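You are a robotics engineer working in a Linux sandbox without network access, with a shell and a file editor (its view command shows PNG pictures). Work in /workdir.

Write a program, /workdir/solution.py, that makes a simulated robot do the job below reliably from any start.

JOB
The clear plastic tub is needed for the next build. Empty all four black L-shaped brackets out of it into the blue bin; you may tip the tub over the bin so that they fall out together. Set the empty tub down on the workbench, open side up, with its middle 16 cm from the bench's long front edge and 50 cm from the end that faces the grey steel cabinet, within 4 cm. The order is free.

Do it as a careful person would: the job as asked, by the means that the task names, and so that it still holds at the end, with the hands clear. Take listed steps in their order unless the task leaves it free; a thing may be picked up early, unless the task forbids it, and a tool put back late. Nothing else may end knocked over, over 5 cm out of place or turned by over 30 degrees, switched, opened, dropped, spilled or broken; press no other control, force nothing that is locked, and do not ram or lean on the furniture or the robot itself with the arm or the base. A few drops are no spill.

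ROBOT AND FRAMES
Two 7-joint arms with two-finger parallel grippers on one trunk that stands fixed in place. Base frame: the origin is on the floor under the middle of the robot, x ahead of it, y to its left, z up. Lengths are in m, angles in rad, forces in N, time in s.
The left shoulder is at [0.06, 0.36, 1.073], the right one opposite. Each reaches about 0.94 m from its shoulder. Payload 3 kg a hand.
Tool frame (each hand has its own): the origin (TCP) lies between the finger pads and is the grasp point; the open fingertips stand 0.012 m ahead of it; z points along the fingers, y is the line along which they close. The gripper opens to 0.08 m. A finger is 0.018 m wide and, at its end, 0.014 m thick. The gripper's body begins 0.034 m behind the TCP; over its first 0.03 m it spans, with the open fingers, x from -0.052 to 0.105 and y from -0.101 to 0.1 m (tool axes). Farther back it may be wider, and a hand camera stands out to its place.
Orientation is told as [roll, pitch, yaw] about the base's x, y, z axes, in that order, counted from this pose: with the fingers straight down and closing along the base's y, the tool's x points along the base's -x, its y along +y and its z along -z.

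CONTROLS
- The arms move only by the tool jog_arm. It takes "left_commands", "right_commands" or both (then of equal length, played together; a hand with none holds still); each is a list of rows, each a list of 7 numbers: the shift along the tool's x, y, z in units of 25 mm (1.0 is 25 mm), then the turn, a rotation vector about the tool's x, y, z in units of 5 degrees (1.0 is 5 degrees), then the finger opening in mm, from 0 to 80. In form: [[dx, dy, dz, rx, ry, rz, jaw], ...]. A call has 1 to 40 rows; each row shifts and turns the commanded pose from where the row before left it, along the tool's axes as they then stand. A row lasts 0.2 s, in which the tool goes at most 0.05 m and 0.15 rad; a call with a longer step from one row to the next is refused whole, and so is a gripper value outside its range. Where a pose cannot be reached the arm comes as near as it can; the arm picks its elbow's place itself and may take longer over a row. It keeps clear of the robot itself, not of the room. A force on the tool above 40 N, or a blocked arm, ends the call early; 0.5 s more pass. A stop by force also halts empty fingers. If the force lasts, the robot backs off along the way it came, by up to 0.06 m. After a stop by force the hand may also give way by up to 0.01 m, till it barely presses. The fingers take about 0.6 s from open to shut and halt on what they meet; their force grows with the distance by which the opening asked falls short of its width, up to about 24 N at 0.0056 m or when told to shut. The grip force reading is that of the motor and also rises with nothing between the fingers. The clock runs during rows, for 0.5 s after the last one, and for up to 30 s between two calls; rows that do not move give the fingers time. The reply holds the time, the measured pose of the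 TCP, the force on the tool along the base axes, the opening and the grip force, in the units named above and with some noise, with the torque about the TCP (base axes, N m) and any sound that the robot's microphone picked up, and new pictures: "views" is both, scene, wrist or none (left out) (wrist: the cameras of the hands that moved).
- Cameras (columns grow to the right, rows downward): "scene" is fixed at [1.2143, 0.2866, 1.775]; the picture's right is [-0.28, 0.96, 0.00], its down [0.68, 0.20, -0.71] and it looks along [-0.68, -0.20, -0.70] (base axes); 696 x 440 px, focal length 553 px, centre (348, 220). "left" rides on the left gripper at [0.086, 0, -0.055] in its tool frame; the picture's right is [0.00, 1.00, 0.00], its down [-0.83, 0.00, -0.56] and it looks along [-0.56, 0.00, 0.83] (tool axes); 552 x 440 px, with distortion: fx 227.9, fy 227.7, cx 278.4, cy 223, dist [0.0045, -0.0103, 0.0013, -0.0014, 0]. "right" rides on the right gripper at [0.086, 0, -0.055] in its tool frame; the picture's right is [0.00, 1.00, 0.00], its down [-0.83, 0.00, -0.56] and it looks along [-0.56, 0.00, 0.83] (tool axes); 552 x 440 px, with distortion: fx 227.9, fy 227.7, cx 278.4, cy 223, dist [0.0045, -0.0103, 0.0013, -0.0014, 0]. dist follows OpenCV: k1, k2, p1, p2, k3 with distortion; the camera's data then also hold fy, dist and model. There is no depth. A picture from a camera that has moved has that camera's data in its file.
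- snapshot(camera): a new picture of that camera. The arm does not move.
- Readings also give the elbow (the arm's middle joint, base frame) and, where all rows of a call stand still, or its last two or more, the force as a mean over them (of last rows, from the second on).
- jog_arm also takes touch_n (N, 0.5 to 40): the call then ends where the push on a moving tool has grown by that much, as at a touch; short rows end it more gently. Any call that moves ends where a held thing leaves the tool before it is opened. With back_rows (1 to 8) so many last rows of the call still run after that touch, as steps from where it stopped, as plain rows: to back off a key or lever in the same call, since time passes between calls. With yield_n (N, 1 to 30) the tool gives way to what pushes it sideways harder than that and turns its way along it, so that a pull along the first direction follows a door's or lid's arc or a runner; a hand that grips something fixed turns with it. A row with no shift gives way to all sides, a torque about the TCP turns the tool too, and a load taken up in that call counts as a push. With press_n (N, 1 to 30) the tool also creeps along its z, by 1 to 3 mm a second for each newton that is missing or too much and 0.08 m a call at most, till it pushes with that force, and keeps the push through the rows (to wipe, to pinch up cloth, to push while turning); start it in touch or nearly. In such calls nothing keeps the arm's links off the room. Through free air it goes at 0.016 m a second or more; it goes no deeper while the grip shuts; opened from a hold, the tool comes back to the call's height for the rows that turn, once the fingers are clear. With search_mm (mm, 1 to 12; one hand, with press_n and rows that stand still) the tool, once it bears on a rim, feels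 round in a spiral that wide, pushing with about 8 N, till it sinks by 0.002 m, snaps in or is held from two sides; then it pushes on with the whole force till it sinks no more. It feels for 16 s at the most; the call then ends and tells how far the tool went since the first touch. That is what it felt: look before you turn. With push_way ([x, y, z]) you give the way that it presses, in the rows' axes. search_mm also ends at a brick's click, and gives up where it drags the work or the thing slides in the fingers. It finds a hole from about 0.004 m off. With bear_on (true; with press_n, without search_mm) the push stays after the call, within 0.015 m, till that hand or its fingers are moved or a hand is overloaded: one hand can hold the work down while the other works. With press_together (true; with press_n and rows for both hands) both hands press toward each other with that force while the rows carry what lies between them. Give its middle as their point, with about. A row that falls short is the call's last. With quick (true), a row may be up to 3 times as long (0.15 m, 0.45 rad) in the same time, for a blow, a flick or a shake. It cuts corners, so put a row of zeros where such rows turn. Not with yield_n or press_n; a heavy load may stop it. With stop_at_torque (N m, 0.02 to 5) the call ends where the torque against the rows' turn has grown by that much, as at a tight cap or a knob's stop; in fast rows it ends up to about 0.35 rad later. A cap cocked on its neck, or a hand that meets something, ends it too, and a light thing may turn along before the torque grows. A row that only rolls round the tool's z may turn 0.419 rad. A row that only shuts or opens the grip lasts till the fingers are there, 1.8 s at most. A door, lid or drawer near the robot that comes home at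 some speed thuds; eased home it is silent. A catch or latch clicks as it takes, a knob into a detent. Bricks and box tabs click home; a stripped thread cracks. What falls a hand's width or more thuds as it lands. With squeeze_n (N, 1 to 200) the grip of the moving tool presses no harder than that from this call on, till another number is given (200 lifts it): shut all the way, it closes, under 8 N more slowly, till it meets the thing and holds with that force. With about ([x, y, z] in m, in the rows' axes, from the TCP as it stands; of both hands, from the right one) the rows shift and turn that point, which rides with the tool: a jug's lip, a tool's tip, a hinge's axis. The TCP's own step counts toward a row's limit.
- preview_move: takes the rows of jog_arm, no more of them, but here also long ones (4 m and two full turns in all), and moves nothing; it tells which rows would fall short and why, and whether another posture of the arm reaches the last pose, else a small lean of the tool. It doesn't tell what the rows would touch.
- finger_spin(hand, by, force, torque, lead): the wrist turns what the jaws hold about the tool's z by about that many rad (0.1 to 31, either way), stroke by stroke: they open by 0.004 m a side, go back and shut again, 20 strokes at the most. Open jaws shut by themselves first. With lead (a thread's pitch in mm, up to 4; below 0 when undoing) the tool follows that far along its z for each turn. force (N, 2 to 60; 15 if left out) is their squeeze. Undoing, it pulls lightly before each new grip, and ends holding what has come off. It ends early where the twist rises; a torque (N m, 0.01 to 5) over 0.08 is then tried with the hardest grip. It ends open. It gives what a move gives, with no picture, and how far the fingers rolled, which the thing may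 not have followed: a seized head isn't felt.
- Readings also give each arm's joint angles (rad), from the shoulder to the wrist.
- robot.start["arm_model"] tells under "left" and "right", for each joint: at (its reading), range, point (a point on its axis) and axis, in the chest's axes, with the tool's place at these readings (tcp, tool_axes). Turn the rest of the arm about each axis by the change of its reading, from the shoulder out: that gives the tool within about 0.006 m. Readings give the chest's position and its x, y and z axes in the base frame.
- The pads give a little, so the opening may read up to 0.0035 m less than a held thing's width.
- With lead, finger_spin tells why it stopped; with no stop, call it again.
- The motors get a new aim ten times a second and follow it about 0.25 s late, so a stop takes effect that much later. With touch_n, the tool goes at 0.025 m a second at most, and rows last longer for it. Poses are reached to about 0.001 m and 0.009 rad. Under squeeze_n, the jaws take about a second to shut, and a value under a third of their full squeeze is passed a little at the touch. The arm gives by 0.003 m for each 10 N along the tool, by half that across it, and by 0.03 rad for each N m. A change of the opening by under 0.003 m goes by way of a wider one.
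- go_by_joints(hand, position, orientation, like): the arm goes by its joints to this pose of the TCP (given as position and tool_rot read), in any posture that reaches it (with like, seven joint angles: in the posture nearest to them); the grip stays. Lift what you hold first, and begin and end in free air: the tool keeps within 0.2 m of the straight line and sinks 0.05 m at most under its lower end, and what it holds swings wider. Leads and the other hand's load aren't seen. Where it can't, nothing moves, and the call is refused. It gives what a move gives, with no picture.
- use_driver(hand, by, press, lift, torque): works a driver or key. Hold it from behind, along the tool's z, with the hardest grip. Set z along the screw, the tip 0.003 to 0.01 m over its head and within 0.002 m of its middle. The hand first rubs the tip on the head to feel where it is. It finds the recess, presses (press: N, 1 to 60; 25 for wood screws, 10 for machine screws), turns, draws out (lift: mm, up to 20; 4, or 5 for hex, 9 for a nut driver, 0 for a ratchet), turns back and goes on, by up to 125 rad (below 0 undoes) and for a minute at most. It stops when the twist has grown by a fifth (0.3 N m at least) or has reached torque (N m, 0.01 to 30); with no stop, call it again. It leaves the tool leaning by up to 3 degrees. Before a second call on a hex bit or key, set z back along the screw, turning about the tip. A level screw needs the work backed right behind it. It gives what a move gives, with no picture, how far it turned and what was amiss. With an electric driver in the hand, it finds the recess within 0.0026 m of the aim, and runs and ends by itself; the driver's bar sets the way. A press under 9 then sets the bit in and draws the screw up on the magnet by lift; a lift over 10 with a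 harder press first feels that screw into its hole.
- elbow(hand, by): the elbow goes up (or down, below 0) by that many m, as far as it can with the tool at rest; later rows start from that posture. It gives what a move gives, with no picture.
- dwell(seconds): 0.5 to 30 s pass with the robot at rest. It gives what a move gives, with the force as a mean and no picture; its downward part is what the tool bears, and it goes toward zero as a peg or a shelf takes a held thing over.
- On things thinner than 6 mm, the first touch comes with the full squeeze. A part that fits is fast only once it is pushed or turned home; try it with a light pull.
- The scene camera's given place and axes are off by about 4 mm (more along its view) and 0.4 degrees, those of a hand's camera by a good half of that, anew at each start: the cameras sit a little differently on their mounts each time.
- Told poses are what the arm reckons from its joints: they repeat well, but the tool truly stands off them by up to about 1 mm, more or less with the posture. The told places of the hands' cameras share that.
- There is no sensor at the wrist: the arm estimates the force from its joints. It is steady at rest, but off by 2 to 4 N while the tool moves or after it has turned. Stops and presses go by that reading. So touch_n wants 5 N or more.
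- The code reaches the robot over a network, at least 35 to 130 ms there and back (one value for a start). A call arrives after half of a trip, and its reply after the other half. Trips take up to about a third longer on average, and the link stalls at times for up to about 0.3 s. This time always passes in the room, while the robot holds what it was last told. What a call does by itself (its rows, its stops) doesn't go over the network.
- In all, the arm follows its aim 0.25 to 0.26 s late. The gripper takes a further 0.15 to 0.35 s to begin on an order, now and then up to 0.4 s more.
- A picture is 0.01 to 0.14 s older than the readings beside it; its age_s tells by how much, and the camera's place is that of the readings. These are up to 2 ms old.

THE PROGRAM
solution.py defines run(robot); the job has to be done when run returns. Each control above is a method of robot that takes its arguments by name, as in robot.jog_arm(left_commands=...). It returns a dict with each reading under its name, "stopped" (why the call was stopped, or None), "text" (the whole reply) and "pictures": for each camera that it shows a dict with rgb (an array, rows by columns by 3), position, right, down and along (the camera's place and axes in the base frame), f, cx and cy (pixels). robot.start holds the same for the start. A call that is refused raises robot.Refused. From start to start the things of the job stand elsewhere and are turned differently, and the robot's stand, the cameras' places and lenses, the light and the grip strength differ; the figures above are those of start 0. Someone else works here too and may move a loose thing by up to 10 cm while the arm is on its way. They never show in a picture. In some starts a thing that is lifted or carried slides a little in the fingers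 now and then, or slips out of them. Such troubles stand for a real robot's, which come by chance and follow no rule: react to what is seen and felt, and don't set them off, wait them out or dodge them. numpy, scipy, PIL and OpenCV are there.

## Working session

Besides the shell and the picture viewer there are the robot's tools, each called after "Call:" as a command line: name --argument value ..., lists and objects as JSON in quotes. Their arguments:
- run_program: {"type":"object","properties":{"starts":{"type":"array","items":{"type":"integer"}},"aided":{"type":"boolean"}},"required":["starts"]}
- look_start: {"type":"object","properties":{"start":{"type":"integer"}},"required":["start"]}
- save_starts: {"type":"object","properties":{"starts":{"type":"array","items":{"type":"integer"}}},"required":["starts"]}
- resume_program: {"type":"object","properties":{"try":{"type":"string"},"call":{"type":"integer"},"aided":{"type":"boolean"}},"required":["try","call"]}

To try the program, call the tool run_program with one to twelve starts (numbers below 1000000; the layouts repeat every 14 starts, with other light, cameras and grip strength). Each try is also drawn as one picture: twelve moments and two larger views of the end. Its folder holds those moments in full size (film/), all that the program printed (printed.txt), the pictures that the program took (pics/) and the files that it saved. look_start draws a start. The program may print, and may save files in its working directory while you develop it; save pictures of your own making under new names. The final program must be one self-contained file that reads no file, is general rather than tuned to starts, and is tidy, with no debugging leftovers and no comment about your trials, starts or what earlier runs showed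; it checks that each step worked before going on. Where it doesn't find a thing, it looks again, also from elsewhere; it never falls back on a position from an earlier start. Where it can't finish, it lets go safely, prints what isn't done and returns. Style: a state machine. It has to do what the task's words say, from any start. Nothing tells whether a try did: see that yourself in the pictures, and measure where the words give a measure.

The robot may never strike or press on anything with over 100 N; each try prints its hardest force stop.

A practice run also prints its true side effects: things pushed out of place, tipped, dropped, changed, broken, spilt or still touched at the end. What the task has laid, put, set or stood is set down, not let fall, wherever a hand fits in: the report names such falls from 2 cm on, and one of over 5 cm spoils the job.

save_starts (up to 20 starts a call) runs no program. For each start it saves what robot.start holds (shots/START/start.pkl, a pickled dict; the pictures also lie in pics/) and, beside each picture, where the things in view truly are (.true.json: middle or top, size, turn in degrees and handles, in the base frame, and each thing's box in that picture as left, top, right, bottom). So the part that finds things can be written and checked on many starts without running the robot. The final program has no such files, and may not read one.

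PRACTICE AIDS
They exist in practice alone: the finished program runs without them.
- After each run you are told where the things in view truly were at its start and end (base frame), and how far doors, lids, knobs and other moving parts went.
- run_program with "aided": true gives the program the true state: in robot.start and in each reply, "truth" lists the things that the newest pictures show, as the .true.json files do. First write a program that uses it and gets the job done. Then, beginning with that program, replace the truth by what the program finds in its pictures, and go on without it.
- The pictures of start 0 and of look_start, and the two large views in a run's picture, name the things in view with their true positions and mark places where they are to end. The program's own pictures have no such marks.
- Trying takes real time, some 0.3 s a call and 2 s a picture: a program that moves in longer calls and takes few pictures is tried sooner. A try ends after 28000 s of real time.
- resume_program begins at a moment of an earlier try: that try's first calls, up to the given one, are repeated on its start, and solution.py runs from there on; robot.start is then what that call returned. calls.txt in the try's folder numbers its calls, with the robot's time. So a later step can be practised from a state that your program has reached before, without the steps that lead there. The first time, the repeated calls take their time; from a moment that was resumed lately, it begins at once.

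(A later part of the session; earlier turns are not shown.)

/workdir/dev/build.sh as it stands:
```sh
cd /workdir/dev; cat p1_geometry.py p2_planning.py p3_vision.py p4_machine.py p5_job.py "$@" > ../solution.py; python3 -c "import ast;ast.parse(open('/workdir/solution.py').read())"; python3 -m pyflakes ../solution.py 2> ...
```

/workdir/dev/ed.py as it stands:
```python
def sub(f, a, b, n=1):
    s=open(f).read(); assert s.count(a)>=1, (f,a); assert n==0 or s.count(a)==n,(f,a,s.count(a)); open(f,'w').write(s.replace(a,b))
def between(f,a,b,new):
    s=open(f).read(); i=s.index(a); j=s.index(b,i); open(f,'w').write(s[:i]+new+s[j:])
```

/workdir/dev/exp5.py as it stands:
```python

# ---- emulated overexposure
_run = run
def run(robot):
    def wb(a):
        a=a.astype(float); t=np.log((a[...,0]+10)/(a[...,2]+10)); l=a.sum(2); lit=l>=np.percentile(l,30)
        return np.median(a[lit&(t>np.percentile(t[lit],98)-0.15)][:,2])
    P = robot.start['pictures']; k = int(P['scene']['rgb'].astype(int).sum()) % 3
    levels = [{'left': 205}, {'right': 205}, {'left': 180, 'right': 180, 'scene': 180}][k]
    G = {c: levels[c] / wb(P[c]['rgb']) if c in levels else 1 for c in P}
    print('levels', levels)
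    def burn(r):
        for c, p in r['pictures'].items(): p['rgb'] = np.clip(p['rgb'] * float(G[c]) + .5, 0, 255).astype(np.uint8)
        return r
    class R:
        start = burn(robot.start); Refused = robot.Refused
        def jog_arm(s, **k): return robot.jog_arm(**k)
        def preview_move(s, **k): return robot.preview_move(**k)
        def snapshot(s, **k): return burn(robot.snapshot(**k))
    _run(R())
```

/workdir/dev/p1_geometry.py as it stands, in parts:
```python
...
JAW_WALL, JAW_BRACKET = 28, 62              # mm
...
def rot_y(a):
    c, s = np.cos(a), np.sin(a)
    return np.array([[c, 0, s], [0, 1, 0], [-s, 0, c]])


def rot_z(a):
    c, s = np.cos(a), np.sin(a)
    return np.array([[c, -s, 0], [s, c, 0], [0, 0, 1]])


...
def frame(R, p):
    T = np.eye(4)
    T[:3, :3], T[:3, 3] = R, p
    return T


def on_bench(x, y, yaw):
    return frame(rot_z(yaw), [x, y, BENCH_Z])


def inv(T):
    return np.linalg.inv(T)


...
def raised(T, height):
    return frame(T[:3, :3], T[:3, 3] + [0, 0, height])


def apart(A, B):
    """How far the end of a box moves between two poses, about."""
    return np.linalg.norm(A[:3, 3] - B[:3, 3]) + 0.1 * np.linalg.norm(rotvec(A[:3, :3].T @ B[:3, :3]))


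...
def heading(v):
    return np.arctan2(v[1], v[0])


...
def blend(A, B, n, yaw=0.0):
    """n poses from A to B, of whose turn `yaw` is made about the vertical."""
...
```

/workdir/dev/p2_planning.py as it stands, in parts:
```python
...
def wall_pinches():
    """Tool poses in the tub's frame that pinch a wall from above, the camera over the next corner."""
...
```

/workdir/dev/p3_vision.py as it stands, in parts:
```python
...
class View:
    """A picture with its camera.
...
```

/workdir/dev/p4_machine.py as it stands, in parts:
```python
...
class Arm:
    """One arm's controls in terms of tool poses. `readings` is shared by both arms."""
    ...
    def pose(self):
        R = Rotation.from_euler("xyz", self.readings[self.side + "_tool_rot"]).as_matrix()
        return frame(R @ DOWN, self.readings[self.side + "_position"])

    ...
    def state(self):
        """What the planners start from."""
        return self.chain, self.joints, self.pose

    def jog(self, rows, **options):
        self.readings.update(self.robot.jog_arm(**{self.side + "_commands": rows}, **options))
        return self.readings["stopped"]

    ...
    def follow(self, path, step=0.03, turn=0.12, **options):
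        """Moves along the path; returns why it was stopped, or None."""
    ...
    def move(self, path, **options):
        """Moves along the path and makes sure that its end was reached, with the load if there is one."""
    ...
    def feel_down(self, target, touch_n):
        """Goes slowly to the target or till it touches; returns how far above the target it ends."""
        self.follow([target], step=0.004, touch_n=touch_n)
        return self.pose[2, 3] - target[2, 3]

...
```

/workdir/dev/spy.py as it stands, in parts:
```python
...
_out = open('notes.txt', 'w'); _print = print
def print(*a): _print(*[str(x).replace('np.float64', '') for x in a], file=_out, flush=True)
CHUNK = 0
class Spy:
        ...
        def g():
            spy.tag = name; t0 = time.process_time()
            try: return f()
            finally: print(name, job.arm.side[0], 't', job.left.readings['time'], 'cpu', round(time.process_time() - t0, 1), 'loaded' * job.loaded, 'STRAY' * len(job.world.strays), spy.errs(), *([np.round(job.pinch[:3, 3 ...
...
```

View /workdir/view/m.png

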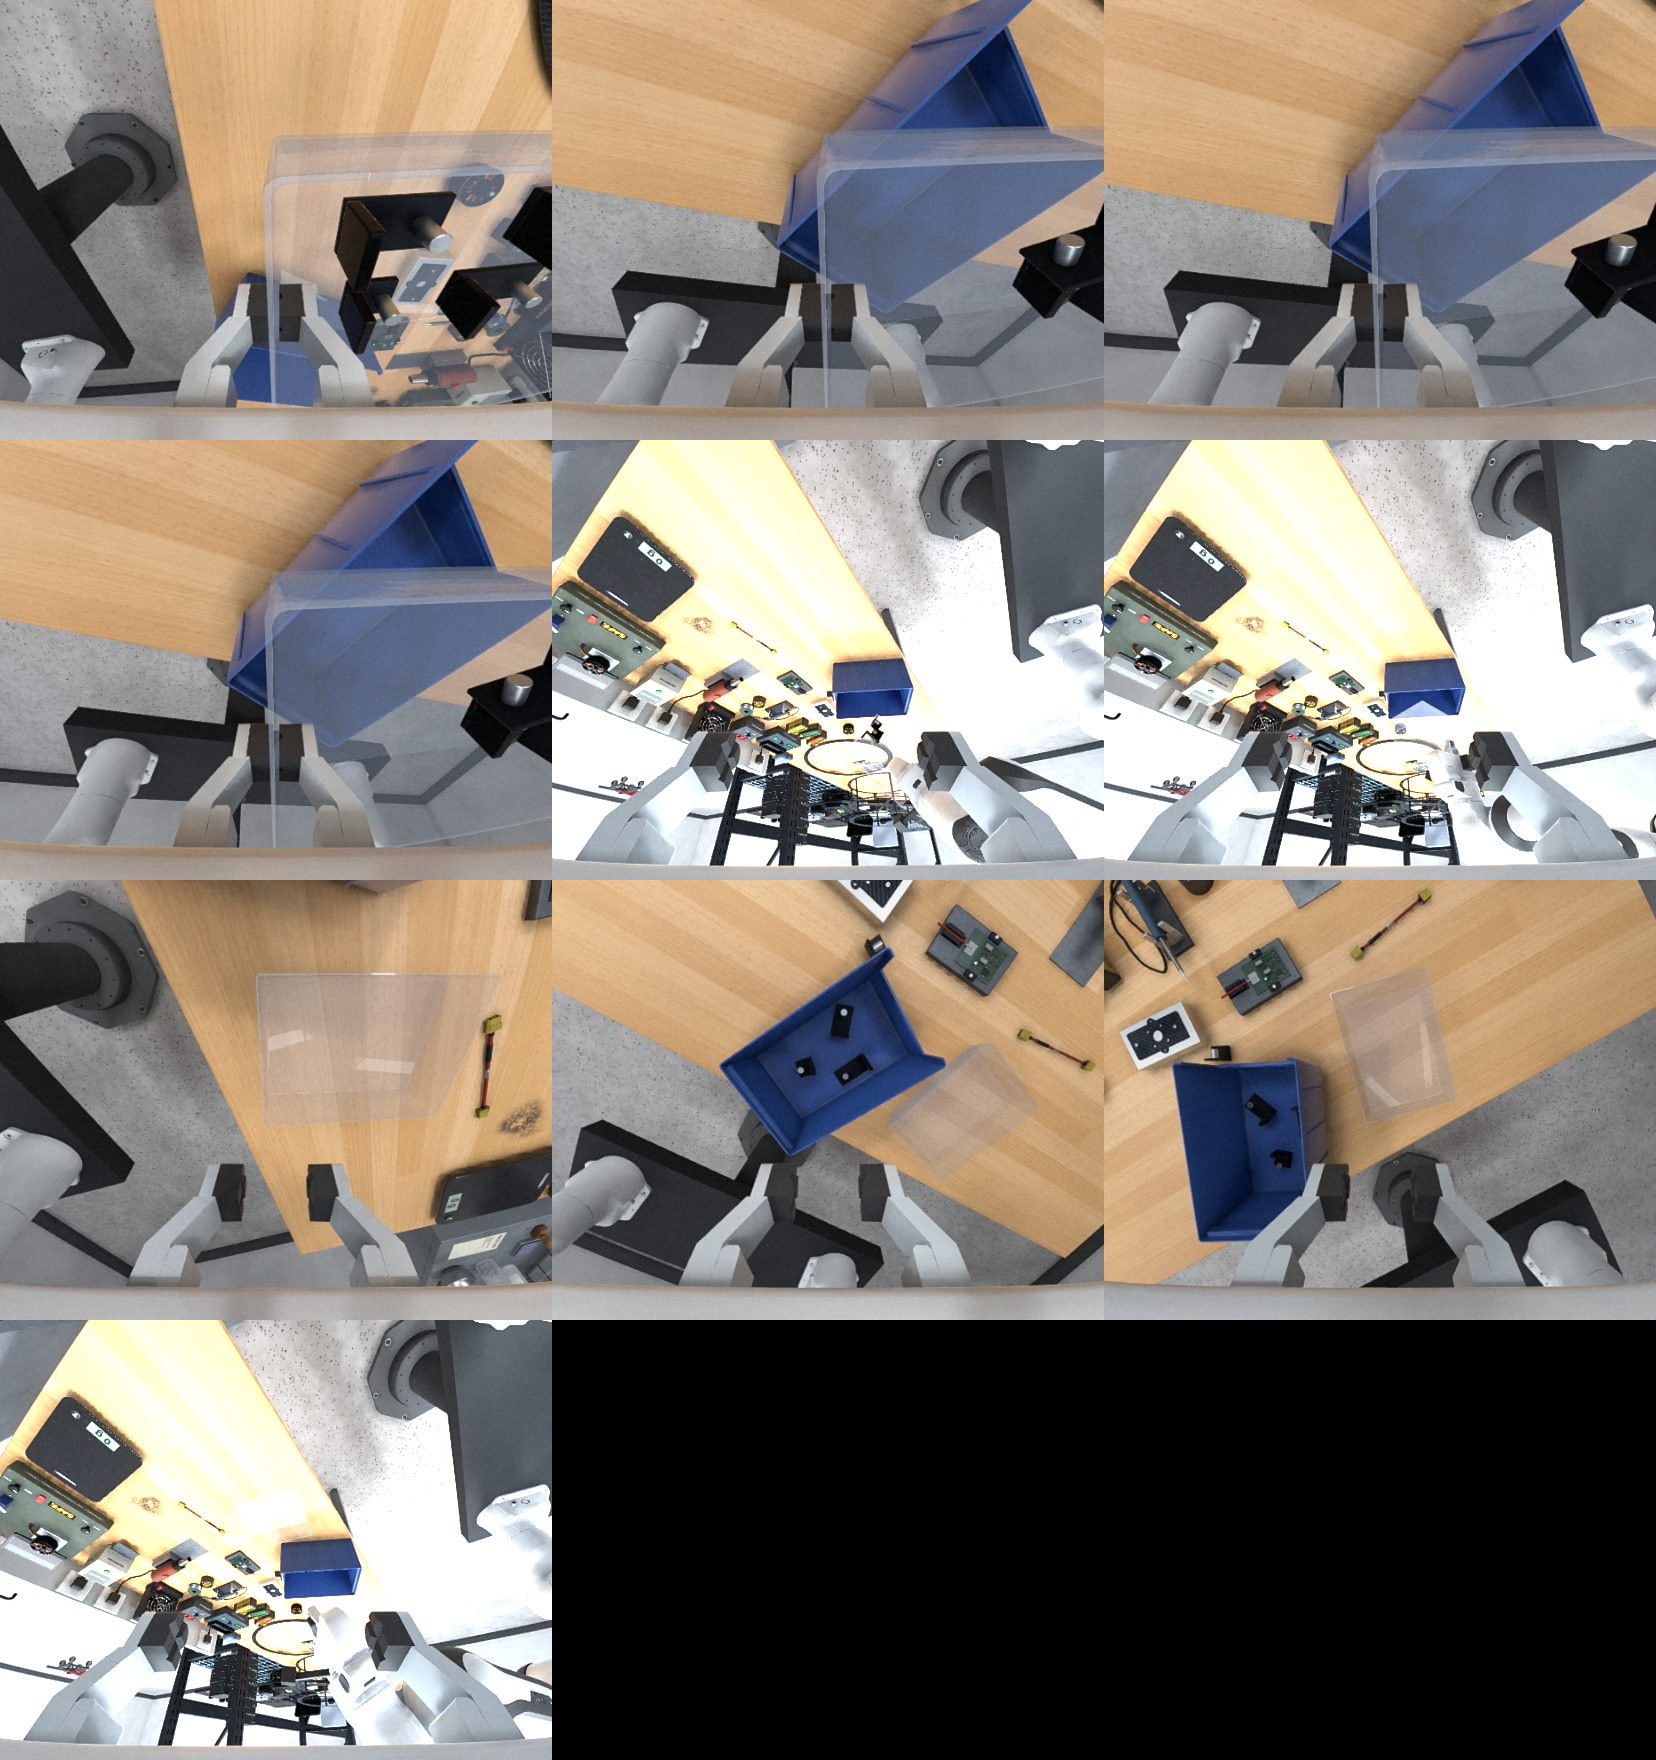

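```bash
cd /workdir/runs; python3 - <<'E'
import glob,re
for f in sorted(glob.glob('*/notes.txt')):
    s=open(f).read(); ev=[]; last=0
    for l in s.split('\n'):
        m=re.match(r'\s+held (\w+) ([\d.]+) ([\d.]+) ([\d.]+) off\(tool,mm\) \[(.*)\] tilt (\S+) exp (\d+)',l)
        if m:
            z=float(m[5].split()[2])
            if m[1]=='take': last=z
            if z-last>3.5: ev.append(f"{m[1]} t{m[2]} w{m[3]} {last:.0f}->{z:.0f} tilt{m[6]}/{m[7]}")
            last=z
        if 'STOP' in l: ev.append(l.strip()[8:].replace('the commanded pose is now the measured one','').replace('stopped in row','row')[:110])
    if ev: print(f.split('/')[0],ev[:4])
E
grep -l Trouble */printed.txt | tr '\n' ' '; ls 028_start20/film
```

```text
009_start24 ['put_down row 14 (left hand): the held thing left the tool;  [] t 58.2 w 0.0 [0.6068, -0.1953, 1.0893]', 'put_down row 6 (right hand): the held thing left the tool;  [] t 108.7 w 0.0 [0.6102, -0.2664, 0.9633]']
011_start29 ['take row 7 (left hand): the held thing left the tool;  [] t 34.1 w 0.0 [0.6721, 0.2845, 1.0785]']
011_start32 ['pour t44.1 w0.0023 0->37 tilt60/62', 'find_bin_again t47.7 w0.0023 37->41 tilt8/0', 'recover row 10 (left hand): the held thing left the tool;  [] t 79.7 w 0.0 [0.6064, 0.0049, 1.0884]']
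011_start35 ['put_down row 7 (left hand): the held thing left the tool;  [] t 109.3 w 0.0 [0.6473, 0.204, 1.0895]']
011_start36 ['take row 7 (right hand): the held thing left the tool;  [] t 83.9 w 0.0 [0.6129, 0.1702, 1.0634]', 'take row 7 (right hand): the held thing left the tool;  [] t 116.7 w 0.0 [0.618, 0.1715, 1.0634]']
013_start29 ['put_down row 4 (right hand): the held thing left the tool;  [] t 99.2 w 0.0 [0.6602, -0.2693, 1.0677]']
014_start43 ["fetch None ['heard: thud'] t 139.1 w 0.057 [0.8272, -0.0171, 1.0496]"]
015_start41 ["fetch None ['heard: thud'] t 170.7 w 0.0567 [0.7178, 0.0091, 1.0513]", "fetch None ['heard: thud'] t 229.5 w 0.0545 [0.7163, 0.0084, 1.0503]", "fetch None ['heard: thud'] t 284.4 w 0.0554 [0.7157, 0.0097, 1.05]"]
015_start46 ["fetch None ['heard: thud'] t 141.3 w 0.0512 [0.7292, 0.0788, 1.0503]", 'fetch row 2 (left hand): the held thing left the tool;  [] t 219.1 w 0.0 [0.6738, 0.293, 0.9163]']
017_start46 ["fetch None ['heard: thud'] t 144.8 w 0.0578 [0.7288, 0.0779, 1.0501]", "fetch None ['heard: thud'] t 197.6 w 0.052 [0.7277, 0.0751, 1.0497]", "fetch None ['heard: thud'] t 261.7 w 0.0578 [0.7274, 0.0764, 1.0504]"]
018_start45 ['carry t37.8 w0.0024 1->27 tilt2/0', 'carry t71.4 w0.0027 1->9 tilt1/0', "put_down None ['heard: thud'] t 204.7 w 0.0 [0.5856, -0.33, 0.989]"]
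018_start47 ['take row 3 (left hand): the held thing left the tool;  [] t 49.2 w 0.0 [0.678, 0.2942, 1.0002]', 'carry t97.6 w0.0025 3->10 tilt2/0', 'carry t158.6 w0.0025 1->28 tilt3/0']
018_start48 ['carry t37.9 w0.0024 0->28 tilt2/0', 'carry t71.2 w0.0024 0->10 tilt2/1']
028_start18 ['take row 8 (left hand): the held thing left the tool;  [] t 42.8 w 0.0 [0.6375, 0.3751, 1.0814]', 'carry t78.0 w0.0025 1->16 tilt16/1']
028_start20 ["carry None ['heard: thud'] t 36.7 w 0.0027 [0.6592, 0.1116, 1.1146]", 'carry t36.7 w0.0027 2->9 tilt1/1']
006_start9/printed.txt 007_start1/printed.txt 007_start2/printed.txt 007_start4/printed.txt 007_start5/printed.txt 007_start7/printed.txt 007_start9/printed.txt 019_start110/printed.txt 020_start113/printed.txt # notes (dev only)
00_0s.png
01_8s.png
02_18s.png
03_24s.png
04_29s.png
05_37s.png
06_52s.png
07_57s.png
08_66s.png
09_72s.png
10_84s.png
11_85s.png
```

```bash
cd /workdir
cp dev/p3_vision.py dev/bak/p3_v2.py; cp dev/p5_job.py dev/bak/p5_v2.py; cp dev/p2_planning.py dev/bak/p2_v2.py; cp dev/p4_machine.py dev/bak/p4_v2.py; sed -n 5,32p runs/028_start18/notes.txt | cut -c1-150; grep -h "^take" runs/0{09_start24,11_start29,11_start32,11_start35,11_start36,13_start29}/notes.txt | cut -c1-120; cat runs/028_start20/printed.txt | head
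```

```text
  held take 40.6 0.0025 0.929 off(tool,mm) [-2. -1.  1.] tilt 0 exp 0
  !! STOP take stopped in row 8 (left hand): the held thing left the tool; the commanded pose is now the measured one [] t 42.8 w 0.0 [0.6375, 0.3751,
take l t 42.8 cpu 0.1 loaded  tub [ 2. -1.] -0 bin [ 1. -0.] -1 [0.096 0.    0.029] 0.0
Trouble: the left hand lost its hold
recover l t 45.4 cpu 0.0 loaded  tub [ 2. -1.] -0 bin [ 1. -0.] -1
survey r t 57.6 cpu 1.1 loaded  tub [1. 1.] 0 bin [1. 2.] -1
reach l t 68.4 cpu 0.7 loaded  tub [0. 2.] 0 bin [1. 2.] -1
  held take 75.9 0.0025 0.941 off(tool,mm) [-2.  0.  1.] tilt 0 exp 0
take l t 78.0 cpu 0.1 loaded  bin [1. 2.] -1 [0.028 0.069 0.04 ] 0.0025
  held carry 78.0 0.0025 1.112 off(tool,mm) [ 5.  0. 16.] tilt 16 exp 1
  slide 0.0 0.3360000000000002
  held carry 81.8 0.0025 1.128 off(tool,mm) [ 5. -1. 15.] tilt 16 exp 1
  slide 0.0 0.3360000000000002
carry l t 81.8 cpu 0.2 loaded  bin [1. 2.] -1
  held pour 85.9 0.0025 1.226 off(tool,mm) [ 5.  1. 14.] tilt 74 exp 62
  held pour 98.5 0.0025 1.124 off(tool,mm) [ 4.  0. 14.] tilt 15 exp 0
pour l t 98.5 cpu 0.4   bin [ 1. -0.] -1
put_down l t 115.1 cpu 0.7   tub [1. 1.] -1 bin [ 1. -0.] -1
reach r t 124.2 cpu 0.3   tub [-1.  1.] -0 bin [ 1. -0.] -1
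  held take 130.9 0.0025 0.93 off(tool,mm) [ 2.  1. -0.] tilt 0 exp 0
take r t 133.2 cpu 0.1   bin [ 1. -0.] -1 [-0.028  0.069  0.029] 0.0025
put_down r t 146.1 cpu 0.1   tub [-0.  2.] -0 bin [ 1. -0.] -1
inspect r t 153.8 cpu 1.0   tub [0. 1.] 0 bin [ 1. -0.] -1
finish r t 158.6 cpu 0.0   tub [0. 1.] 0 bin [ 1. -0.] -1
Done: the brackets are in the bin and the empty tub stands at its place.
END True troubles 1 t 158.6
take l t 34.8 cpu 0.1 loaded bin [ 0. -2.] -0 [-0.096  0.     0.03 ] 0.0027
take r t 103.0 cpu 0.1  bin [-5.  6.] -1 [-0.096  0.     0.028] 0.0027
take r t 128.8 cpu 0.1  bin [1. 2.] -1 [-0.096  0.     0.029] 0.0027
take l t 34.1 cpu 0.1 loaded tub [-1.  3.] -0 bin [4. 1.] 0 [-0.096  0.     0.029] 0.0
take l t 52.9 cpu 0.1 loaded bin [4. 1.] -1 [-0.096  0.     0.029] 0.0026
take r t 106.0 cpu 0.1  bin [4. 1.] -1 [ 0.027 -0.069  0.029] 0.0026
take l t 33.8 cpu 0.1 loaded bin [1. 1.] -0 [0.096 0.    0.029] 0.0027
take r t 103.2 cpu 0.1  bin [ 2. -3.] -0 [-0.096  0.     0.028] 0.0027
take l t 36.1 cpu 0.1 loaded bin [-1. -2.] -0 [0.096 0.    0.03 ] 0.0027
take r t 80.5 cpu 0.0  tub [-75. -25.] -0 bin [-1. -2.] -0 [0.096 0.    0.029] 0.0282
take l t 107.0 cpu 0.1  bin [ 0. -2.] -0 [-0.096  0.     0.029] 0.0027
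take l t 129.2 cpu 0.1  bin [-1. -2.] -0 [-0.096  0.     0.029] 0.0027
take r t 161.1 cpu 0.1  bin [-1. -2.] -0 [-0.096  0.     0.029] 0.0027
take l t 34.1 cpu 0.1 loaded bin [2. 1.] 1 [-0.096 -0.     0.028] 0.0026
take r t 83.9 cpu 0.1  tub [0. 0.] -0 bin [2. 0.] 1 [-0.096  0.     0.029] 0.0
take r t 116.7 cpu 0.1  tub [1. 0.] -1 bin [1. 2.] -0 [-0.096 -0.     0.029] 0.0
take r t 149.5 cpu 0.1  bin [ 1. -1.] 1 [-0.096  0.     0.029] 0.0026
take l t 34.6 cpu 0.1 loaded  bin [3. 1.] -0 [-0.096  0.     0.029] 0.0026
take r t 91.8 cpu 0.1   bin [3. 1.] -0 [-0.096 -0.     0.028] 0.0026
take r t 122.1 cpu 0.1   bin [1. 3.] 0 [0.096 0.    0.029] 0.0026
```

```bash
cd /workdir/dev; cat > exp6.py <<'E'

def run(robot):
    rd = dict(robot.start); 
    Arm.__init__ = (lambda f: lambda s, r, side, readings: (setattr(s,'robot',r), setattr(s,'side',side), setattr(s,'readings',readings), setattr(s,'jaw',0)) and None)(Arm.__init__)
    arm = Arm(robot, 'left', rd); out = open('notes.txt', 'w')
    def show(r, tag):
        T = {t['name']: t for t in r.get('truth', []) or []}; t = T.get('clear parts tub')
        print(tag, rd['time'], 'w', arm.width, 'gf', rd['left_grip_force'], 'F', rd['left_force'], 'M', rd['left_ft_torque'], t and (np.round(arm.pose[:3,:3].T @ (np.array(t['centre']) - arm.pose[:3,3]) * 1000), t.get('tilt')), [np.round(v['centre'][2], 3) for k, v in T.items() if 'bracket' in k], file=out, flush=True)
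    r = robot.jog_arm(left_commands=[[0]*7]*2); rd.update(r); show(robot.snapshot(camera='left'), 'rest')
    A = arm.pose; B = frame(rot_z(-np.pi/2) @ A[:3,:3], [0.6592, 0.1116, 1.1146])
    for k, T in enumerate(blend(A, B, 7, -np.pi/2)):
        arm.follow([T]); 
        for j in range(2): show(robot.snapshot(camera='left'), f'{k}.{j} ' + str([l for l in rd['text'].split('\n') if 'heard' in l]))
    print(rd['text'], file=out)
E
sh build.sh exp6.py
```

```text
1337 ../solution.py
```

Call:
resume_program --try "028_start20" --call 21 --aided true

```text
start 20: the program ran to its end; ended at 43 s after 23 calls; force stops 0; side effects: parts tub is still touched; picture: runs/029_start20/film.png
truly, at the start (base frame, m): short camera bracket middle [0.696, 0.297, 0.917], turned 2.0 degrees; parts bin middle [0.684, 0.015, 0.962], turned 63.0 degrees; long camera bracket middle [0.776, 0.3, 0.917], turned 2.0 degrees; tiny camera bracket middle [0.774, 0.352, 0.917], turned 2.0 degrees; medium camera bracket middle [0.694, 0.349, 0.917], turned 2.0 degrees; clear parts tub middle [0.735, 0.324, 0.926], turned 2.0 degrees; workbench front strip top [0.69, 0.12, 0.9], turned -90.0 degrees
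truly, at the end (base frame, m): short camera bracket middle [0.647, -0.005, 1.093], turned -101.0 degrees; parts bin middle [0.683, 0.013, 0.962], turned 62.0 degrees; long camera bracket middle [0.644, -0.05, 1.107], turned -101.0 degrees; tiny camera bracket middle [0.82, 0.1, 0.912], turned -31.0 degrees; medium camera bracket middle [0.705, -0.052, 1.105], turned -66.0 degrees; clear parts tub middle [0.66, 0.014, 1.101], turned -88.0 degrees; workbench front strip top [0.69, 0.12, 0.9], turned -90.0 degrees; carbon motor plate middle [0.92, 0.1, 0.921], turned -97.0 degrees; assembly jig middle [0.92, 0.1, 0.91], turned -97.0 degrees; short red lead middle [0.92, -0.053, 0.916], turned -90.0 degrees; brushless motor middle [0.921, 0.29, 0.923], turned -90.0 degrees; clamped circuit board middle [0.92, -0.09, 0.909], turned -90.0 degrees
truly, parts that move: bench scale tare button slides from 0 (shut) to 2 (open) mm: -0 at the start, -0 to -0 on the way, -0 at the end; near jig screw turns from 0 (shut) to 612 (open) degrees: 0 at the start, 0 to 0 on the way, 0 at the end; outer jig screw turns from 0 (shut) to 612 (open) degrees: 0 at the start, 0 to 0 on the way, 0 at the end
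```

```bash
cd /workdir/runs; cat $(ls -dt */ | head -1)notes.txt | sed 's/np.float64//g' | cut -c1-260
```

```text
rest 33.9 w 0.0027 gf 24.0 F [-0.6, 1.5, -2.8] M [-0.15, 0.05, -0.01] (array([-3., 94., 15.]), 1) [(1.099), (1.098), (1.098), (1.1)]
0.0 [] 35.2 w 0.011 gf 14.5 F [-0.2, 1.5, -4.2] M [-0.1, 0.24, -0.04] (array([-2., 96., 20.]), 1) [(1.141), (1.163), (1.175), (1.159)]
0.1 [] 35.2 w 0.011 gf 14.5 F [-0.2, 1.5, -4.2] M [-0.1, 0.24, -0.04] (array([-3., 95., 18.]), 1) [(1.099), (1.156), (1.191), (1.14)]
1.0 ['heard: thud'] 36.5 w 0.0027 gf 23.7 F [-0.2, 0.8, -1.9] M [0.07, 0.18, -0.08] (array([-3., 95., 22.]), 1) [(1.094), (1.108), (0.912), (1.106)]
1.1 ['heard: thud'] 36.5 w 0.0027 gf 23.7 F [-0.2, 0.8, -1.9] M [0.07, 0.18, -0.08] (array([-3., 95., 22.]), 1) [(1.094), (1.108), (0.912), (1.106)]
2.0 [] 37.8 w 0.0027 gf 23.9 F [-1.4, 1.4, -2.1] M [-0.08, 0.06, -0.1] (array([-2., 95., 22.]), 1) [(1.095), (1.108), (0.912), (1.107)]
2.1 [] 37.8 w 0.0027 gf 23.9 F [-1.4, 1.4, -2.1] M [-0.08, 0.06, -0.1] (array([-2., 95., 22.]), 1) [(1.095), (1.109), (0.912), (1.107)]
3.0 [] 39.1 w 0.0027 gf 23.7 F [-0.6, 0.3, -1.6] M [0.18, -0.07, -0.06] (array([-3., 95., 22.]), 1) [(1.094), (1.108), (0.912), (1.106)]
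3.1 [] 39.1 w 0.0027 gf 23.7 F [-0.6, 0.3, -1.6] M [0.18, -0.07, -0.06] (array([-3., 95., 21.]), 1) [(1.094), (1.108), (0.912), (1.106)]
4.0 [] 40.4 w 0.0027 gf 23.9 F [-0.6, 2.7, -1.6] M [-0.14, -0.01, -0.07] (array([-3., 95., 22.]), 2) [(1.094), (1.107), (0.912), (1.105)]
4.1 [] 40.4 w 0.0027 gf 23.9 F [-0.6, 2.7, -1.6] M [-0.14, -0.01, -0.07] (array([-2., 95., 22.]), 2) [(1.094), (1.107), (0.912), (1.106)]
5.0 [] 41.7 w 0.0027 gf 24.1 F [-1.1, 2.2, -1.6] M [-0.16, -0.2, -0.1] (array([-3., 95., 23.]), 1) [(1.095), (1.109), (0.912), (1.107)]
5.1 [] 41.7 w 0.0027 gf 24.1 F [-1.1, 2.2, -1.6] M [-0.16, -0.2, -0.1] (array([-3., 95., 23.]), 1) [(1.095), (1.109), (0.912), (1.107)]
6.0 [] 42.9 w 0.0027 gf 24.0 F [0.5, 1.9, -1.7] M [0.02, 0.07, -0.1] (array([-2., 95., 22.]), 2) [(1.093), (1.107), (0.912), (1.105)]
6.1 [] 42.9 w 0.0027 gf 24.0 F [0.5, 1.9, -1.7] M [0.02, 0.07, -0.1] (array([-2., 95., 22.]), 2) [(1.093), (1.107), (0.912), (1.105)]
time: 42.9
left_position: [0.659, 0.1104, 1.1141]
left_tool_rot: [0.093, 0.007, -3.11]
left_force: [0.5, 1.9, -1.7]
left_ft_torque: [0.02, 0.07, -0.1]
left_grip_width: 0.0027
left_grip_force: 24.0
left_joint angles: [0.347, 0.262, 0.028, 1.623, 0.08, 1.215, -2.761]
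left_elbow: [0.2111, 0.303, 1.3571]
right_position: [0.513, -0.4802, 1.3848]
right_tool_rot: [0.0, -0.217, 0.986]
right_force: [1.1, 1.1, 0.5]
right_ft_torque: [0.29, 0.06, -0.1]
right_grip_width: 0.08
right_grip_force: 0.0
right_joint angles: [0.332, -0.236, -0.559, 1.494, 0.079, 1.77, -1.187]
right_elbow: [0.0689, -0.4031, 1.3969]
left joints allow a turn about the tool's z of: [0.873, -4.887]
chest position: [-0.0002, -0.0001, 1.0728]
chest axes: [[1.0, 0.0, 0.0001], [0.0, 1.0, 0.0], [-0.0001, 0.0, 1.0]]
```

```bash
cd /workdir/dev; cat > exp6.py <<'E'

import json
def run(robot):
    OPT = json.load(open('/workdir/dev/opt.json')) if False else OPTS
    rd = dict(robot.start); out = open('notes.txt', 'w')
    def mk(s, r, side, readings): s.robot, s.side, s.readings, s.jaw = r, side, readings, JAW_WALL
    Arm.__init__ = mk
    arm = Arm(robot, 'left', rd)
    tub = on_bench(0.735, 0.324, np.radians(2))
    def show(tag):
        r = robot.snapshot(camera='left'); T = {t['name']: t for t in r.get('truth', []) or []}; t = T.get('clear parts tub')
        print(tag, t and (np.round(arm.pose[:3,:3].T @ (np.array(t['centre']) - arm.pose[:3,3]) * 1000).astype(int).tolist(), t.get('tilt')), [np.round((np.array(v['centre']) - t['centre']) * 1000).astype(int).tolist() for k, v in T.items() if 'bracket' in k and t], file=out, flush=True)
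    P = wall_pinches(); want = OPT['wall']
    P = [p for p in P if np.abs(p[:2, 3] - want).max() < 0.03]
    pinch = min(P, key=lambda p: apart(tub @ p, arm.pose)); pinch = pinch @ frame(np.eye(3), [0, 0, OPT.get('deeper', 0)]); g = tub @ pinch
    if OPT.get('centre'): g = g @ frame(np.eye(3), [-0.0275, 0, 0]); pinch = inv(tub) @ g
    arm.move([raised(g, .185), raised(g, .05)]); arm.feel_down(g, 6)
    arm.jaw = 0; arm.jog([[0] * 7] * 2, **({'squeeze_n': OPT['squeeze']} if 'squeeze' in OPT else {}))
    away = np.round(heading(pinch[:3, 2]) / (np.pi / 2)) * np.pi / 2
    A = raised(tub, .185) @ frame(rot_z(away) @ rot_y(-np.radians(OPT.get('tilt', 0))) @ rot_z(-away), np.zeros(3)) @ pinch; A[:3, 3] = g[:3, 3] + [0, 0, .185]
    arm.follow([A], step=.025); print(pinch[:3, 3], rd['time'], arm.width, rd['left_grip_force'], file=out); show('up')
    for k in range(OPT.get('moves', 2)):
        arm.follow([frame(A[:3, :3], A[:3, 3] + [0, -0.03 * (k + 1), 0])]); print(rd['time'], arm.width, rd['left_grip_force'], rd['stopped'], [l for l in rd['text'].split('\n') if 'heard' in l], file=out)
        for j in range(OPT.get('snaps', 12)): show(f'{k}.{j}')
E
echo "OPTS=dict(wall=[-0.096,0])" > opts.py; sh build.sh opts.py exp6.py
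```

```text
1348 ../solution.py
```

Call:
resume_program --try "028_start20" --call 13 --aided true

```text
start 20: the program ran to its end; ended at 37 s after 31 calls; force stops 0; side effects: parts tub is still touched; picture: runs/030_start20/film.png
truly, at the start (base frame, m): short camera bracket middle [0.696, 0.297, 0.917], turned 2.0 degrees; parts bin middle [0.684, 0.015, 0.962], turned 63.0 degrees; long camera bracket middle [0.776, 0.3, 0.917], turned 2.0 degrees; tiny camera bracket middle [0.774, 0.352, 0.917], turned 2.0 degrees; medium camera bracket middle [0.694, 0.349, 0.917], turned 2.0 degrees; clear parts tub middle [0.735, 0.324, 0.926], turned 2.0 degrees; workbench front strip top [0.69, 0.12, 0.9], turned -90.0 degrees
truly, at the end (base frame, m): short camera bracket middle [0.755, 0.233, 1.095], turned -3.0 degrees; parts bin middle [0.684, 0.015, 0.962], turned 63.0 degrees; long camera bracket middle [0.794, 0.228, 1.109], turned -3.0 degrees; tiny camera bracket middle [0.802, 0.173, 0.912], turned 137.0 degrees; medium camera bracket middle [0.806, 0.298, 1.107], turned 0.0 degrees; clear parts tub middle [0.735, 0.263, 1.103], turned 2.0 degrees; workbench front strip top [0.69, 0.12, 0.9], turned -90.0 degrees; brushless motor middle [0.92, 0.29, 0.923], turned -90.0 degrees; carbon motor plate middle [0.92, 0.1, 0.921], turned -97.0 degrees; assembly jig middle [0.92, 0.1, 0.91], turned -97.0 degrees
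truly, parts that move: bench scale tare button slides from 0 (shut) to 2 (open) mm: -0 at the start, -0 to -0 on the way, -0 at the end
```

```bash
cd /workdir/runs; cat $(ls -dt */ | head -1)notes.txt | sed 's/np.float64//g; s/, /,/g' | cut -c1-200
```

```text
[-9.62853519e-02  1.17915548e-17  2.90000000e-02] 32.2 0.0027 23.7
up ([-1,95,15],2) [[-40,-26,-7],[40,-24,-10],[38,28,-10],[-42,26,-8]]
33.4 0.0027 23.4 None []
0.0 ([-1,95,14],1) [[-39,-26,-9],[41,-23,-11],[39,29,-11],[-41,26,-9]]
0.1 ([-1,95,15],1) [[-40,-26,-8],[41,-23,-10],[38,29,-10],[-42,26,-8]]
0.2 ([-1,95,15],1) [[-40,-26,-8],[41,-23,-10],[39,29,-10],[-42,26,-8]]
0.3 ([-1,95,15],1) [[-40,-26,-8],[41,-23,-10],[38,29,-10],[-42,26,-8]]
0.4 ([-1,95,15],1) [[-40,-26,-8],[41,-23,-10],[38,29,-10],[-42,26,-8]]
0.5 ([-1,95,15],1) [[-40,-26,-8],[41,-23,-10],[38,29,-10],[-42,26,-8]]
0.6 ([-1,95,15],1) [[-40,-26,-8],[41,-23,-10],[38,29,-10],[-42,26,-8]]
0.7 ([-1,95,15],1) [[-40,-26,-8],[40,-23,-10],[38,29,-10],[-42,26,-8]]
0.8 ([-1,95,15],1) [[-40,-26,-8],[40,-23,-10],[38,29,-10],[-42,26,-8]]
0.9 ([-1,95,15],1) [[-40,-26,-8],[41,-23,-10],[38,29,-10],[-42,26,-8]]
0.10 ([-1,95,15],1) [[-40,-26,-8],[41,-23,-10],[38,29,-10],[-42,26,-8]]
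0.11 ([-1,95,15],1) [[-40,-26,-8],[41,-23,-10],[38,29,-10],[-42,26,-8]]
35.8 0.0201 14.2 None []
1.0 ([-2,96,15],1) [[18,-32,13],[64,-27,20],[82,23,25],[41,22,19]]
1.1 ([-2,95,17],1) [[23,-34,40],[73,-32,74],[103,20,105],[43,18,71]]
1.2 ([-2,94,20],2) [[20,-30,-8],[69,-32,8],[123,16,32],[53,25,5]]
1.3 ([-2,95,19],2) [[20,-30,-8],[59,-35,6],[139,11,-185],[71,35,4]]
1.4 ([-2,95,19],2) [[20,-30,-8],[59,-35,6],[82,-38,-149],[71,35,4]]
1.5 ([-2,95,19],2) [[20,-30,-8],[59,-35,6],[71,-67,-169],[71,35,4]]
1.6 ([-1,95,19],2) [[20,-31,-8],[59,-36,6],[71,-79,-182],[71,34,4]]
1.7 ([-2,95,19],2) [[20,-30,-8],[59,-35,6],[68,-89,-186],[71,35,4]]
1.8 ([-2,95,19],2) [[20,-30,-8],[59,-35,6],[66,-89,-190],[71,35,4]]
1.9 ([-2,95,19],2) [[20,-30,-8],[59,-35,6],[67,-90,-191],[71,35,4]]
1.10 ([-1,95,19],2) [[20,-31,-8],[59,-36,6],[67,-91,-191],[71,34,4]]
1.11 ([-2,95,19],2) [[20,-30,-8],[59,-35,6],[67,-90,-191],[71,35,4]]
```

```bash
cd /workdir/dev; python3 - <<'E'
exec(open('ed.py').read())
sub('exp6.py',"for j in range(OPT.get('snaps', 12)): show(f'{k}.{j}')","for j in range(1 if k == 0 else 5): show(f'{k}.{j}')")
sub('exp6.py',"OPT.get('moves', 2)","3")
sub('exp6.py',"1 if k == 0 else 5","5 if k == 1 else 1")
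E
cat > last.sh <<'E'
cd /workdir/runs; cat $(ls -dt */ | head -1)notes.txt | sed 's/np.float64//g; s/, /,/g' | cut -c1-200
E
echo "OPTS=dict(wall=[-0.096,0],squeeze=23)" > opts.py; sh build.sh opts.py exp6.py
```

```text
1348 ../solution.py
```

Call:
resume_program --try "028_start20" --call 13 --aided true

```text
start 20: the program ran to its end; ended at 36 s after 15 calls; force stops 0; side effects: parts tub is still touched; picture: runs/031_start20/film.png
truly, at the start (base frame, m): short camera bracket middle [0.696, 0.297, 0.917], turned 2.0 degrees; parts bin middle [0.684, 0.015, 0.962], turned 63.0 degrees; long camera bracket middle [0.776, 0.3, 0.917], turned 2.0 degrees; tiny camera bracket middle [0.774, 0.352, 0.917], turned 2.0 degrees; medium camera bracket middle [0.694, 0.349, 0.917], turned 2.0 degrees; clear parts tub middle [0.735, 0.324, 0.926], turned 2.0 degrees; workbench front strip top [0.69, 0.12, 0.9], turned -90.0 degrees
truly, at the end (base frame, m): short camera bracket middle [0.695, 0.207, 1.101], turned 2.0 degrees; parts bin middle [0.684, 0.015, 0.962], turned 63.0 degrees; long camera bracket middle [0.775, 0.21, 1.099], turned 2.0 degrees; tiny camera bracket middle [0.773, 0.262, 1.099], turned 2.0 degrees; medium camera bracket middle [0.693, 0.259, 1.101], turned 2.0 degrees; clear parts tub middle [0.734, 0.233, 1.109], turned 2.0 degrees; workbench front strip top [0.69, 0.12, 0.9], turned -90.0 degrees; brushless motor middle [0.92, 0.29, 0.923], turned -90.0 degrees; carbon motor plate middle [0.92, 0.1, 0.921], turned -97.0 degrees; assembly jig middle [0.92, 0.1, 0.91], turned -97.0 degrees; short red lead middle [0.92, -0.053, 0.916], turned -90.0 degrees
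```

```bash
cd /workdir/dev; sh last.sh; echo "OPTS=dict(wall=[0,0.069])" > opts.py; sh build.sh opts.py exp6.py
```

```text
[-9.62853519e-02  1.17915548e-17  2.90000000e-02] 32.2 0.0027 23.7
up ([-1,95,13],2) [[-39,-27,-8],[41,-24,-11],[39,28,-11],[-41,25,-8]]
33.2 0.0027 24.1 None []
0.0 ([-2,95,13],1) [[-39,-26,-8],[41,-23,-9],[39,29,-9],[-41,26,-8]]
34.4 0.0027 23.9 None []
1.0 ([0,95,14],2) [[-39,-27,-8],[41,-24,-10],[39,28,-11],[-41,25,-8]]
1.1 ([0,94,14],2) [[-39,-26,-8],[41,-24,-10],[40,28,-10],[-40,26,-8]]
1.2 ([0,95,14],2) [[-39,-26,-8],[41,-24,-10],[39,28,-10],[-41,26,-8]]
1.3 ([0,94,14],2) [[-39,-26,-8],[41,-24,-10],[40,28,-10],[-40,26,-8]]
1.4 ([0,95,14],2) [[-40,-26,-8],[41,-24,-10],[39,28,-10],[-41,26,-8]]
35.8 0.0027 24.0 None []
2.0 ([-2,95,13],1) [[-39,-26,-8],[41,-23,-10],[39,29,-10],[-41,26,-8]]
1348 ../solution.py
```

Call:
resume_program --try "028_start20" --call 13 --aided true

```text
start 20: the program ran to its end; ended at 39 s after 15 calls; force stops 0; side effects: parts tub is still touched; picture: runs/032_start20/film.png
truly, at the start (base frame, m): short camera bracket middle [0.696, 0.297, 0.917], turned 2.0 degrees; parts bin middle [0.684, 0.015, 0.962], turned 63.0 degrees; long camera bracket middle [0.776, 0.3, 0.917], turned 2.0 degrees; tiny camera bracket middle [0.774, 0.352, 0.917], turned 2.0 degrees; medium camera bracket middle [0.694, 0.349, 0.917], turned 2.0 degrees; clear parts tub middle [0.735, 0.324, 0.926], turned 2.0 degrees; workbench front strip top [0.69, 0.12, 0.9], turned -90.0 degrees
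truly, at the end (base frame, m): short camera bracket middle [0.696, 0.207, 1.101], turned 2.0 degrees; parts bin middle [0.684, 0.015, 0.962], turned 63.0 degrees; long camera bracket middle [0.776, 0.21, 1.101], turned 2.0 degrees; tiny camera bracket middle [0.774, 0.262, 1.103], turned 2.0 degrees; medium camera bracket middle [0.694, 0.259, 1.102], turned 2.0 degrees; clear parts tub middle [0.735, 0.233, 1.111], turned 2.0 degrees; workbench front strip top [0.69, 0.12, 0.9], turned -90.0 degrees; brushless motor middle [0.92, 0.29, 0.923], turned -90.0 degrees; carbon motor plate middle [0.92, 0.1, 0.921], turned -97.0 degrees; assembly jig middle [0.92, 0.1, 0.91], turned -97.0 degrees; battery pack middle [1.075, 0.2, 0.925], turned -8.0 degrees; battery pack middle [1.09, 0.275, 0.925], turned 11.0 degrees
```

```bash
cd /workdir/dev; sh last.sh; echo "OPTS=dict(wall=[-0.096,0],tilt=28)" > opts.py; sh build.sh opts.py exp6.py
```

```text
[-0.0275      0.06878535  0.029     ] 34.8 0.0027 23.7
up ([-28,-69,8],2) [[-39,-26,-11],[41,-23,-10],[39,29,-9],[-41,26,-9]]
35.8 0.0027 23.4 None []
0.0 ([-27,-68,10],1) [[-39,-27,-10],[41,-24,-9],[39,28,-8],[-41,25,-9]]
36.9 0.0027 24.5 None []
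1.0 ([-27,-68,9],1) [[-39,-27,-10],[41,-23,-10],[39,29,-9],[-41,25,-9]]
1.1 ([-27,-68,9],1) [[-39,-27,-10],[41,-23,-10],[39,29,-9],[-41,25,-9]]
1.2 ([-27,-68,9],1) [[-39,-27,-10],[41,-23,-10],[39,29,-9],[-41,25,-9]]
1.3 ([-27,-68,9],1) [[-39,-27,-10],[41,-23,-10],[39,29,-9],[-41,25,-9]]
1.4 ([-27,-68,9],1) [[-39,-27,-10],[41,-23,-10],[39,29,-9],[-41,25,-9]]
38.4 0.0027 23.9 None []
2.0 ([-27,-69,10],2) [[-39,-26,-10],[41,-23,-9],[39,29,-8],[-41,26,-8]]
1348 ../solution.py
```

Call:
resume_program --try "028_start20" --call 13 --aided true

```text
start 20: the program ran to its end; ended at 36 s after 15 calls; force stops 0; side effects: parts tub is still touched; picture: runs/033_start20/film.png
truly, at the start (base frame, m): short camera bracket middle [0.696, 0.297, 0.917], turned 2.0 degrees; parts bin middle [0.684, 0.015, 0.962], turned 63.0 degrees; long camera bracket middle [0.776, 0.3, 0.917], turned 2.0 degrees; tiny camera bracket middle [0.774, 0.352, 0.917], turned 2.0 degrees; medium camera bracket middle [0.694, 0.349, 0.917], turned 2.0 degrees; clear parts tub middle [0.735, 0.324, 0.926], turned 2.0 degrees; workbench front strip top [0.69, 0.12, 0.9], turned -90.0 degrees
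truly, at the end (base frame, m): short camera bracket middle [0.662, 0.206, 1.114], turned 2.0 degrees; parts bin middle [0.684, 0.015, 0.962], turned 63.0 degrees; long camera bracket middle [0.702, 0.219, 1.134], turned 7.0 degrees; tiny camera bracket middle [0.703, 0.259, 1.135], turned 2.0 degrees; medium camera bracket middle [0.669, 0.258, 1.118], turned 2.0 degrees; clear parts tub middle [0.725, 0.233, 1.157], turned 2.0 degrees; workbench front strip top [0.69, 0.12, 0.9], turned -90.0 degrees; brushless motor middle [0.92, 0.29, 0.923], turned -90.0 degrees; carbon motor plate middle [0.92, 0.1, 0.921], turned -97.0 degrees; assembly jig middle [0.92, 0.1, 0.91], turned -97.0 degrees; short red lead middle [0.92, -0.053, 0.916], turned -90.0 degrees
```

```bash
cd /workdir/dev; sh last.sh
```

```text
[-9.62853519e-02  1.17915548e-17  2.90000000e-02] 32.2 0.0027 23.7
up ([-2,95,13],26) [[-64,-27,-42],[-24,-14,-22],[-23,26,-21],[-57,25,-37]]
33.2 0.0027 24.1 None []
0.0 ([-2,94,13],27) [[-63,-27,-43],[-23,-14,-22],[-22,26,-21],[-55,25,-38]]
34.3 0.0027 24.1 None []
1.0 ([-1,96,13],27) [[-63,-27,-43],[-23,-14,-23],[-23,26,-22],[-56,25,-38]]
1.1 ([-1,96,13],27) [[-63,-27,-43],[-23,-13,-23],[-23,26,-22],[-56,26,-38]]
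1.2 ([-1,96,13],27) [[-63,-27,-43],[-23,-13,-22],[-23,26,-21],[-56,26,-38]]
1.3 ([-1,96,13],27) [[-63,-27,-43],[-23,-13,-22],[-23,26,-21],[-56,26,-38]]
1.4 ([-1,96,13],27) [[-63,-27,-42],[-23,-13,-22],[-23,26,-21],[-56,26,-38]]
35.9 0.0027 23.7 None []
2.0 ([-1,95,13],27) [[-63,-27,-43],[-23,-14,-23],[-22,26,-22],[-56,25,-39]]
```

```bash
cd /workdir/dev; python3 - <<'E'
s=open('exp6.py').read()
i=s.index("    for k in range(3)")
s=s[:i]+'''    def state():
        T = {t['name']: t for t in robot.snapshot(camera='left').get('truth', []) or []}; t = T.get('clear parts tub')
        return np.array([*(arm.pose[:3,:3].T @ (np.array(t['centre']) - arm.pose[:3,3]) * 1000), t.get('tilt', 0), *np.concatenate([(np.array(v['centre']) - t['centre']) * 1000 for k, v in T.items() if 'bracket' in k])])
    last = state()
    for k in range(OPT.get('moves', 16)):
        arm.follow([frame(A[:3, :3], A[:3, 3] + [0, -0.08 * ((k + 1) % 2), 0])]); now = state(); heard = [l for l in rd['text'].split('\\n') if 'heard' in l]
        if len(now) != len(last) or np.abs(now - last).max() > 3.5 or heard or abs(arm.width - .0027) > .0003: print(k, rd['time'], arm.width, heard, now.round().astype(int).tolist(), file=out, flush=True)
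        last = now
        if arm.width < .001: break
    print('end', rd['time'], file=out)
'''
open('exp6.py','w').write(s)
E
echo "OPTS=dict(wall=[-0.096,0],squeeze=23)" > opts.py; sh build.sh opts.py exp6.py
```

```text
1355 ../solution.py
```

Call:
resume_program --try "028_start20" --call 13 --aided true

```text
start 20: the program ran to its end; ended at 55 s after 38 calls; force stops 0; side effects: parts tub is still touched; picture: runs/034_start20/film.png
truly, at the start (base frame, m): short camera bracket middle [0.696, 0.297, 0.917], turned 2.0 degrees; parts bin middle [0.684, 0.015, 0.962], turned 63.0 degrees; long camera bracket middle [0.776, 0.3, 0.917], turned 2.0 degrees; tiny camera bracket middle [0.774, 0.352, 0.917], turned 2.0 degrees; medium camera bracket middle [0.694, 0.349, 0.917], turned 2.0 degrees; clear parts tub middle [0.735, 0.324, 0.926], turned 2.0 degrees; workbench front strip top [0.69, 0.12, 0.9], turned -90.0 degrees
truly, at the end (base frame, m): short camera bracket middle [0.696, 0.297, 1.101], turned 2.0 degrees; parts bin middle [0.684, 0.015, 0.962], turned 63.0 degrees; long camera bracket middle [0.776, 0.3, 1.098], turned 2.0 degrees; tiny camera bracket middle [0.774, 0.352, 1.098], turned 2.0 degrees; medium camera bracket middle [0.694, 0.349, 1.1], turned 2.0 degrees; clear parts tub middle [0.734, 0.324, 1.109], turned 2.0 degrees; workbench front strip top [0.69, 0.12, 0.9], turned -90.0 degrees; brushless motor middle [0.92, 0.29, 0.923], turned -90.0 degrees; carbon motor plate middle [0.92, 0.1, 0.921], turned -97.0 degrees; assembly jig middle [0.92, 0.1, 0.91], turned -97.0 degrees
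```

```bash
cd /workdir/dev; sh last.sh; echo "OPTS=dict(wall=[0,0.069])" > opts.py; sh build.sh opts.py exp6.py
```

```text
[-9.62853519e-02  1.17915548e-17  2.90000000e-02] 32.2 0.0027 23.7
up ([-1,95,13],2) [[-39,-27,-8],[41,-24,-11],[39,28,-11],[-41,25,-8]]
end 54.8
1355 ../solution.py
```

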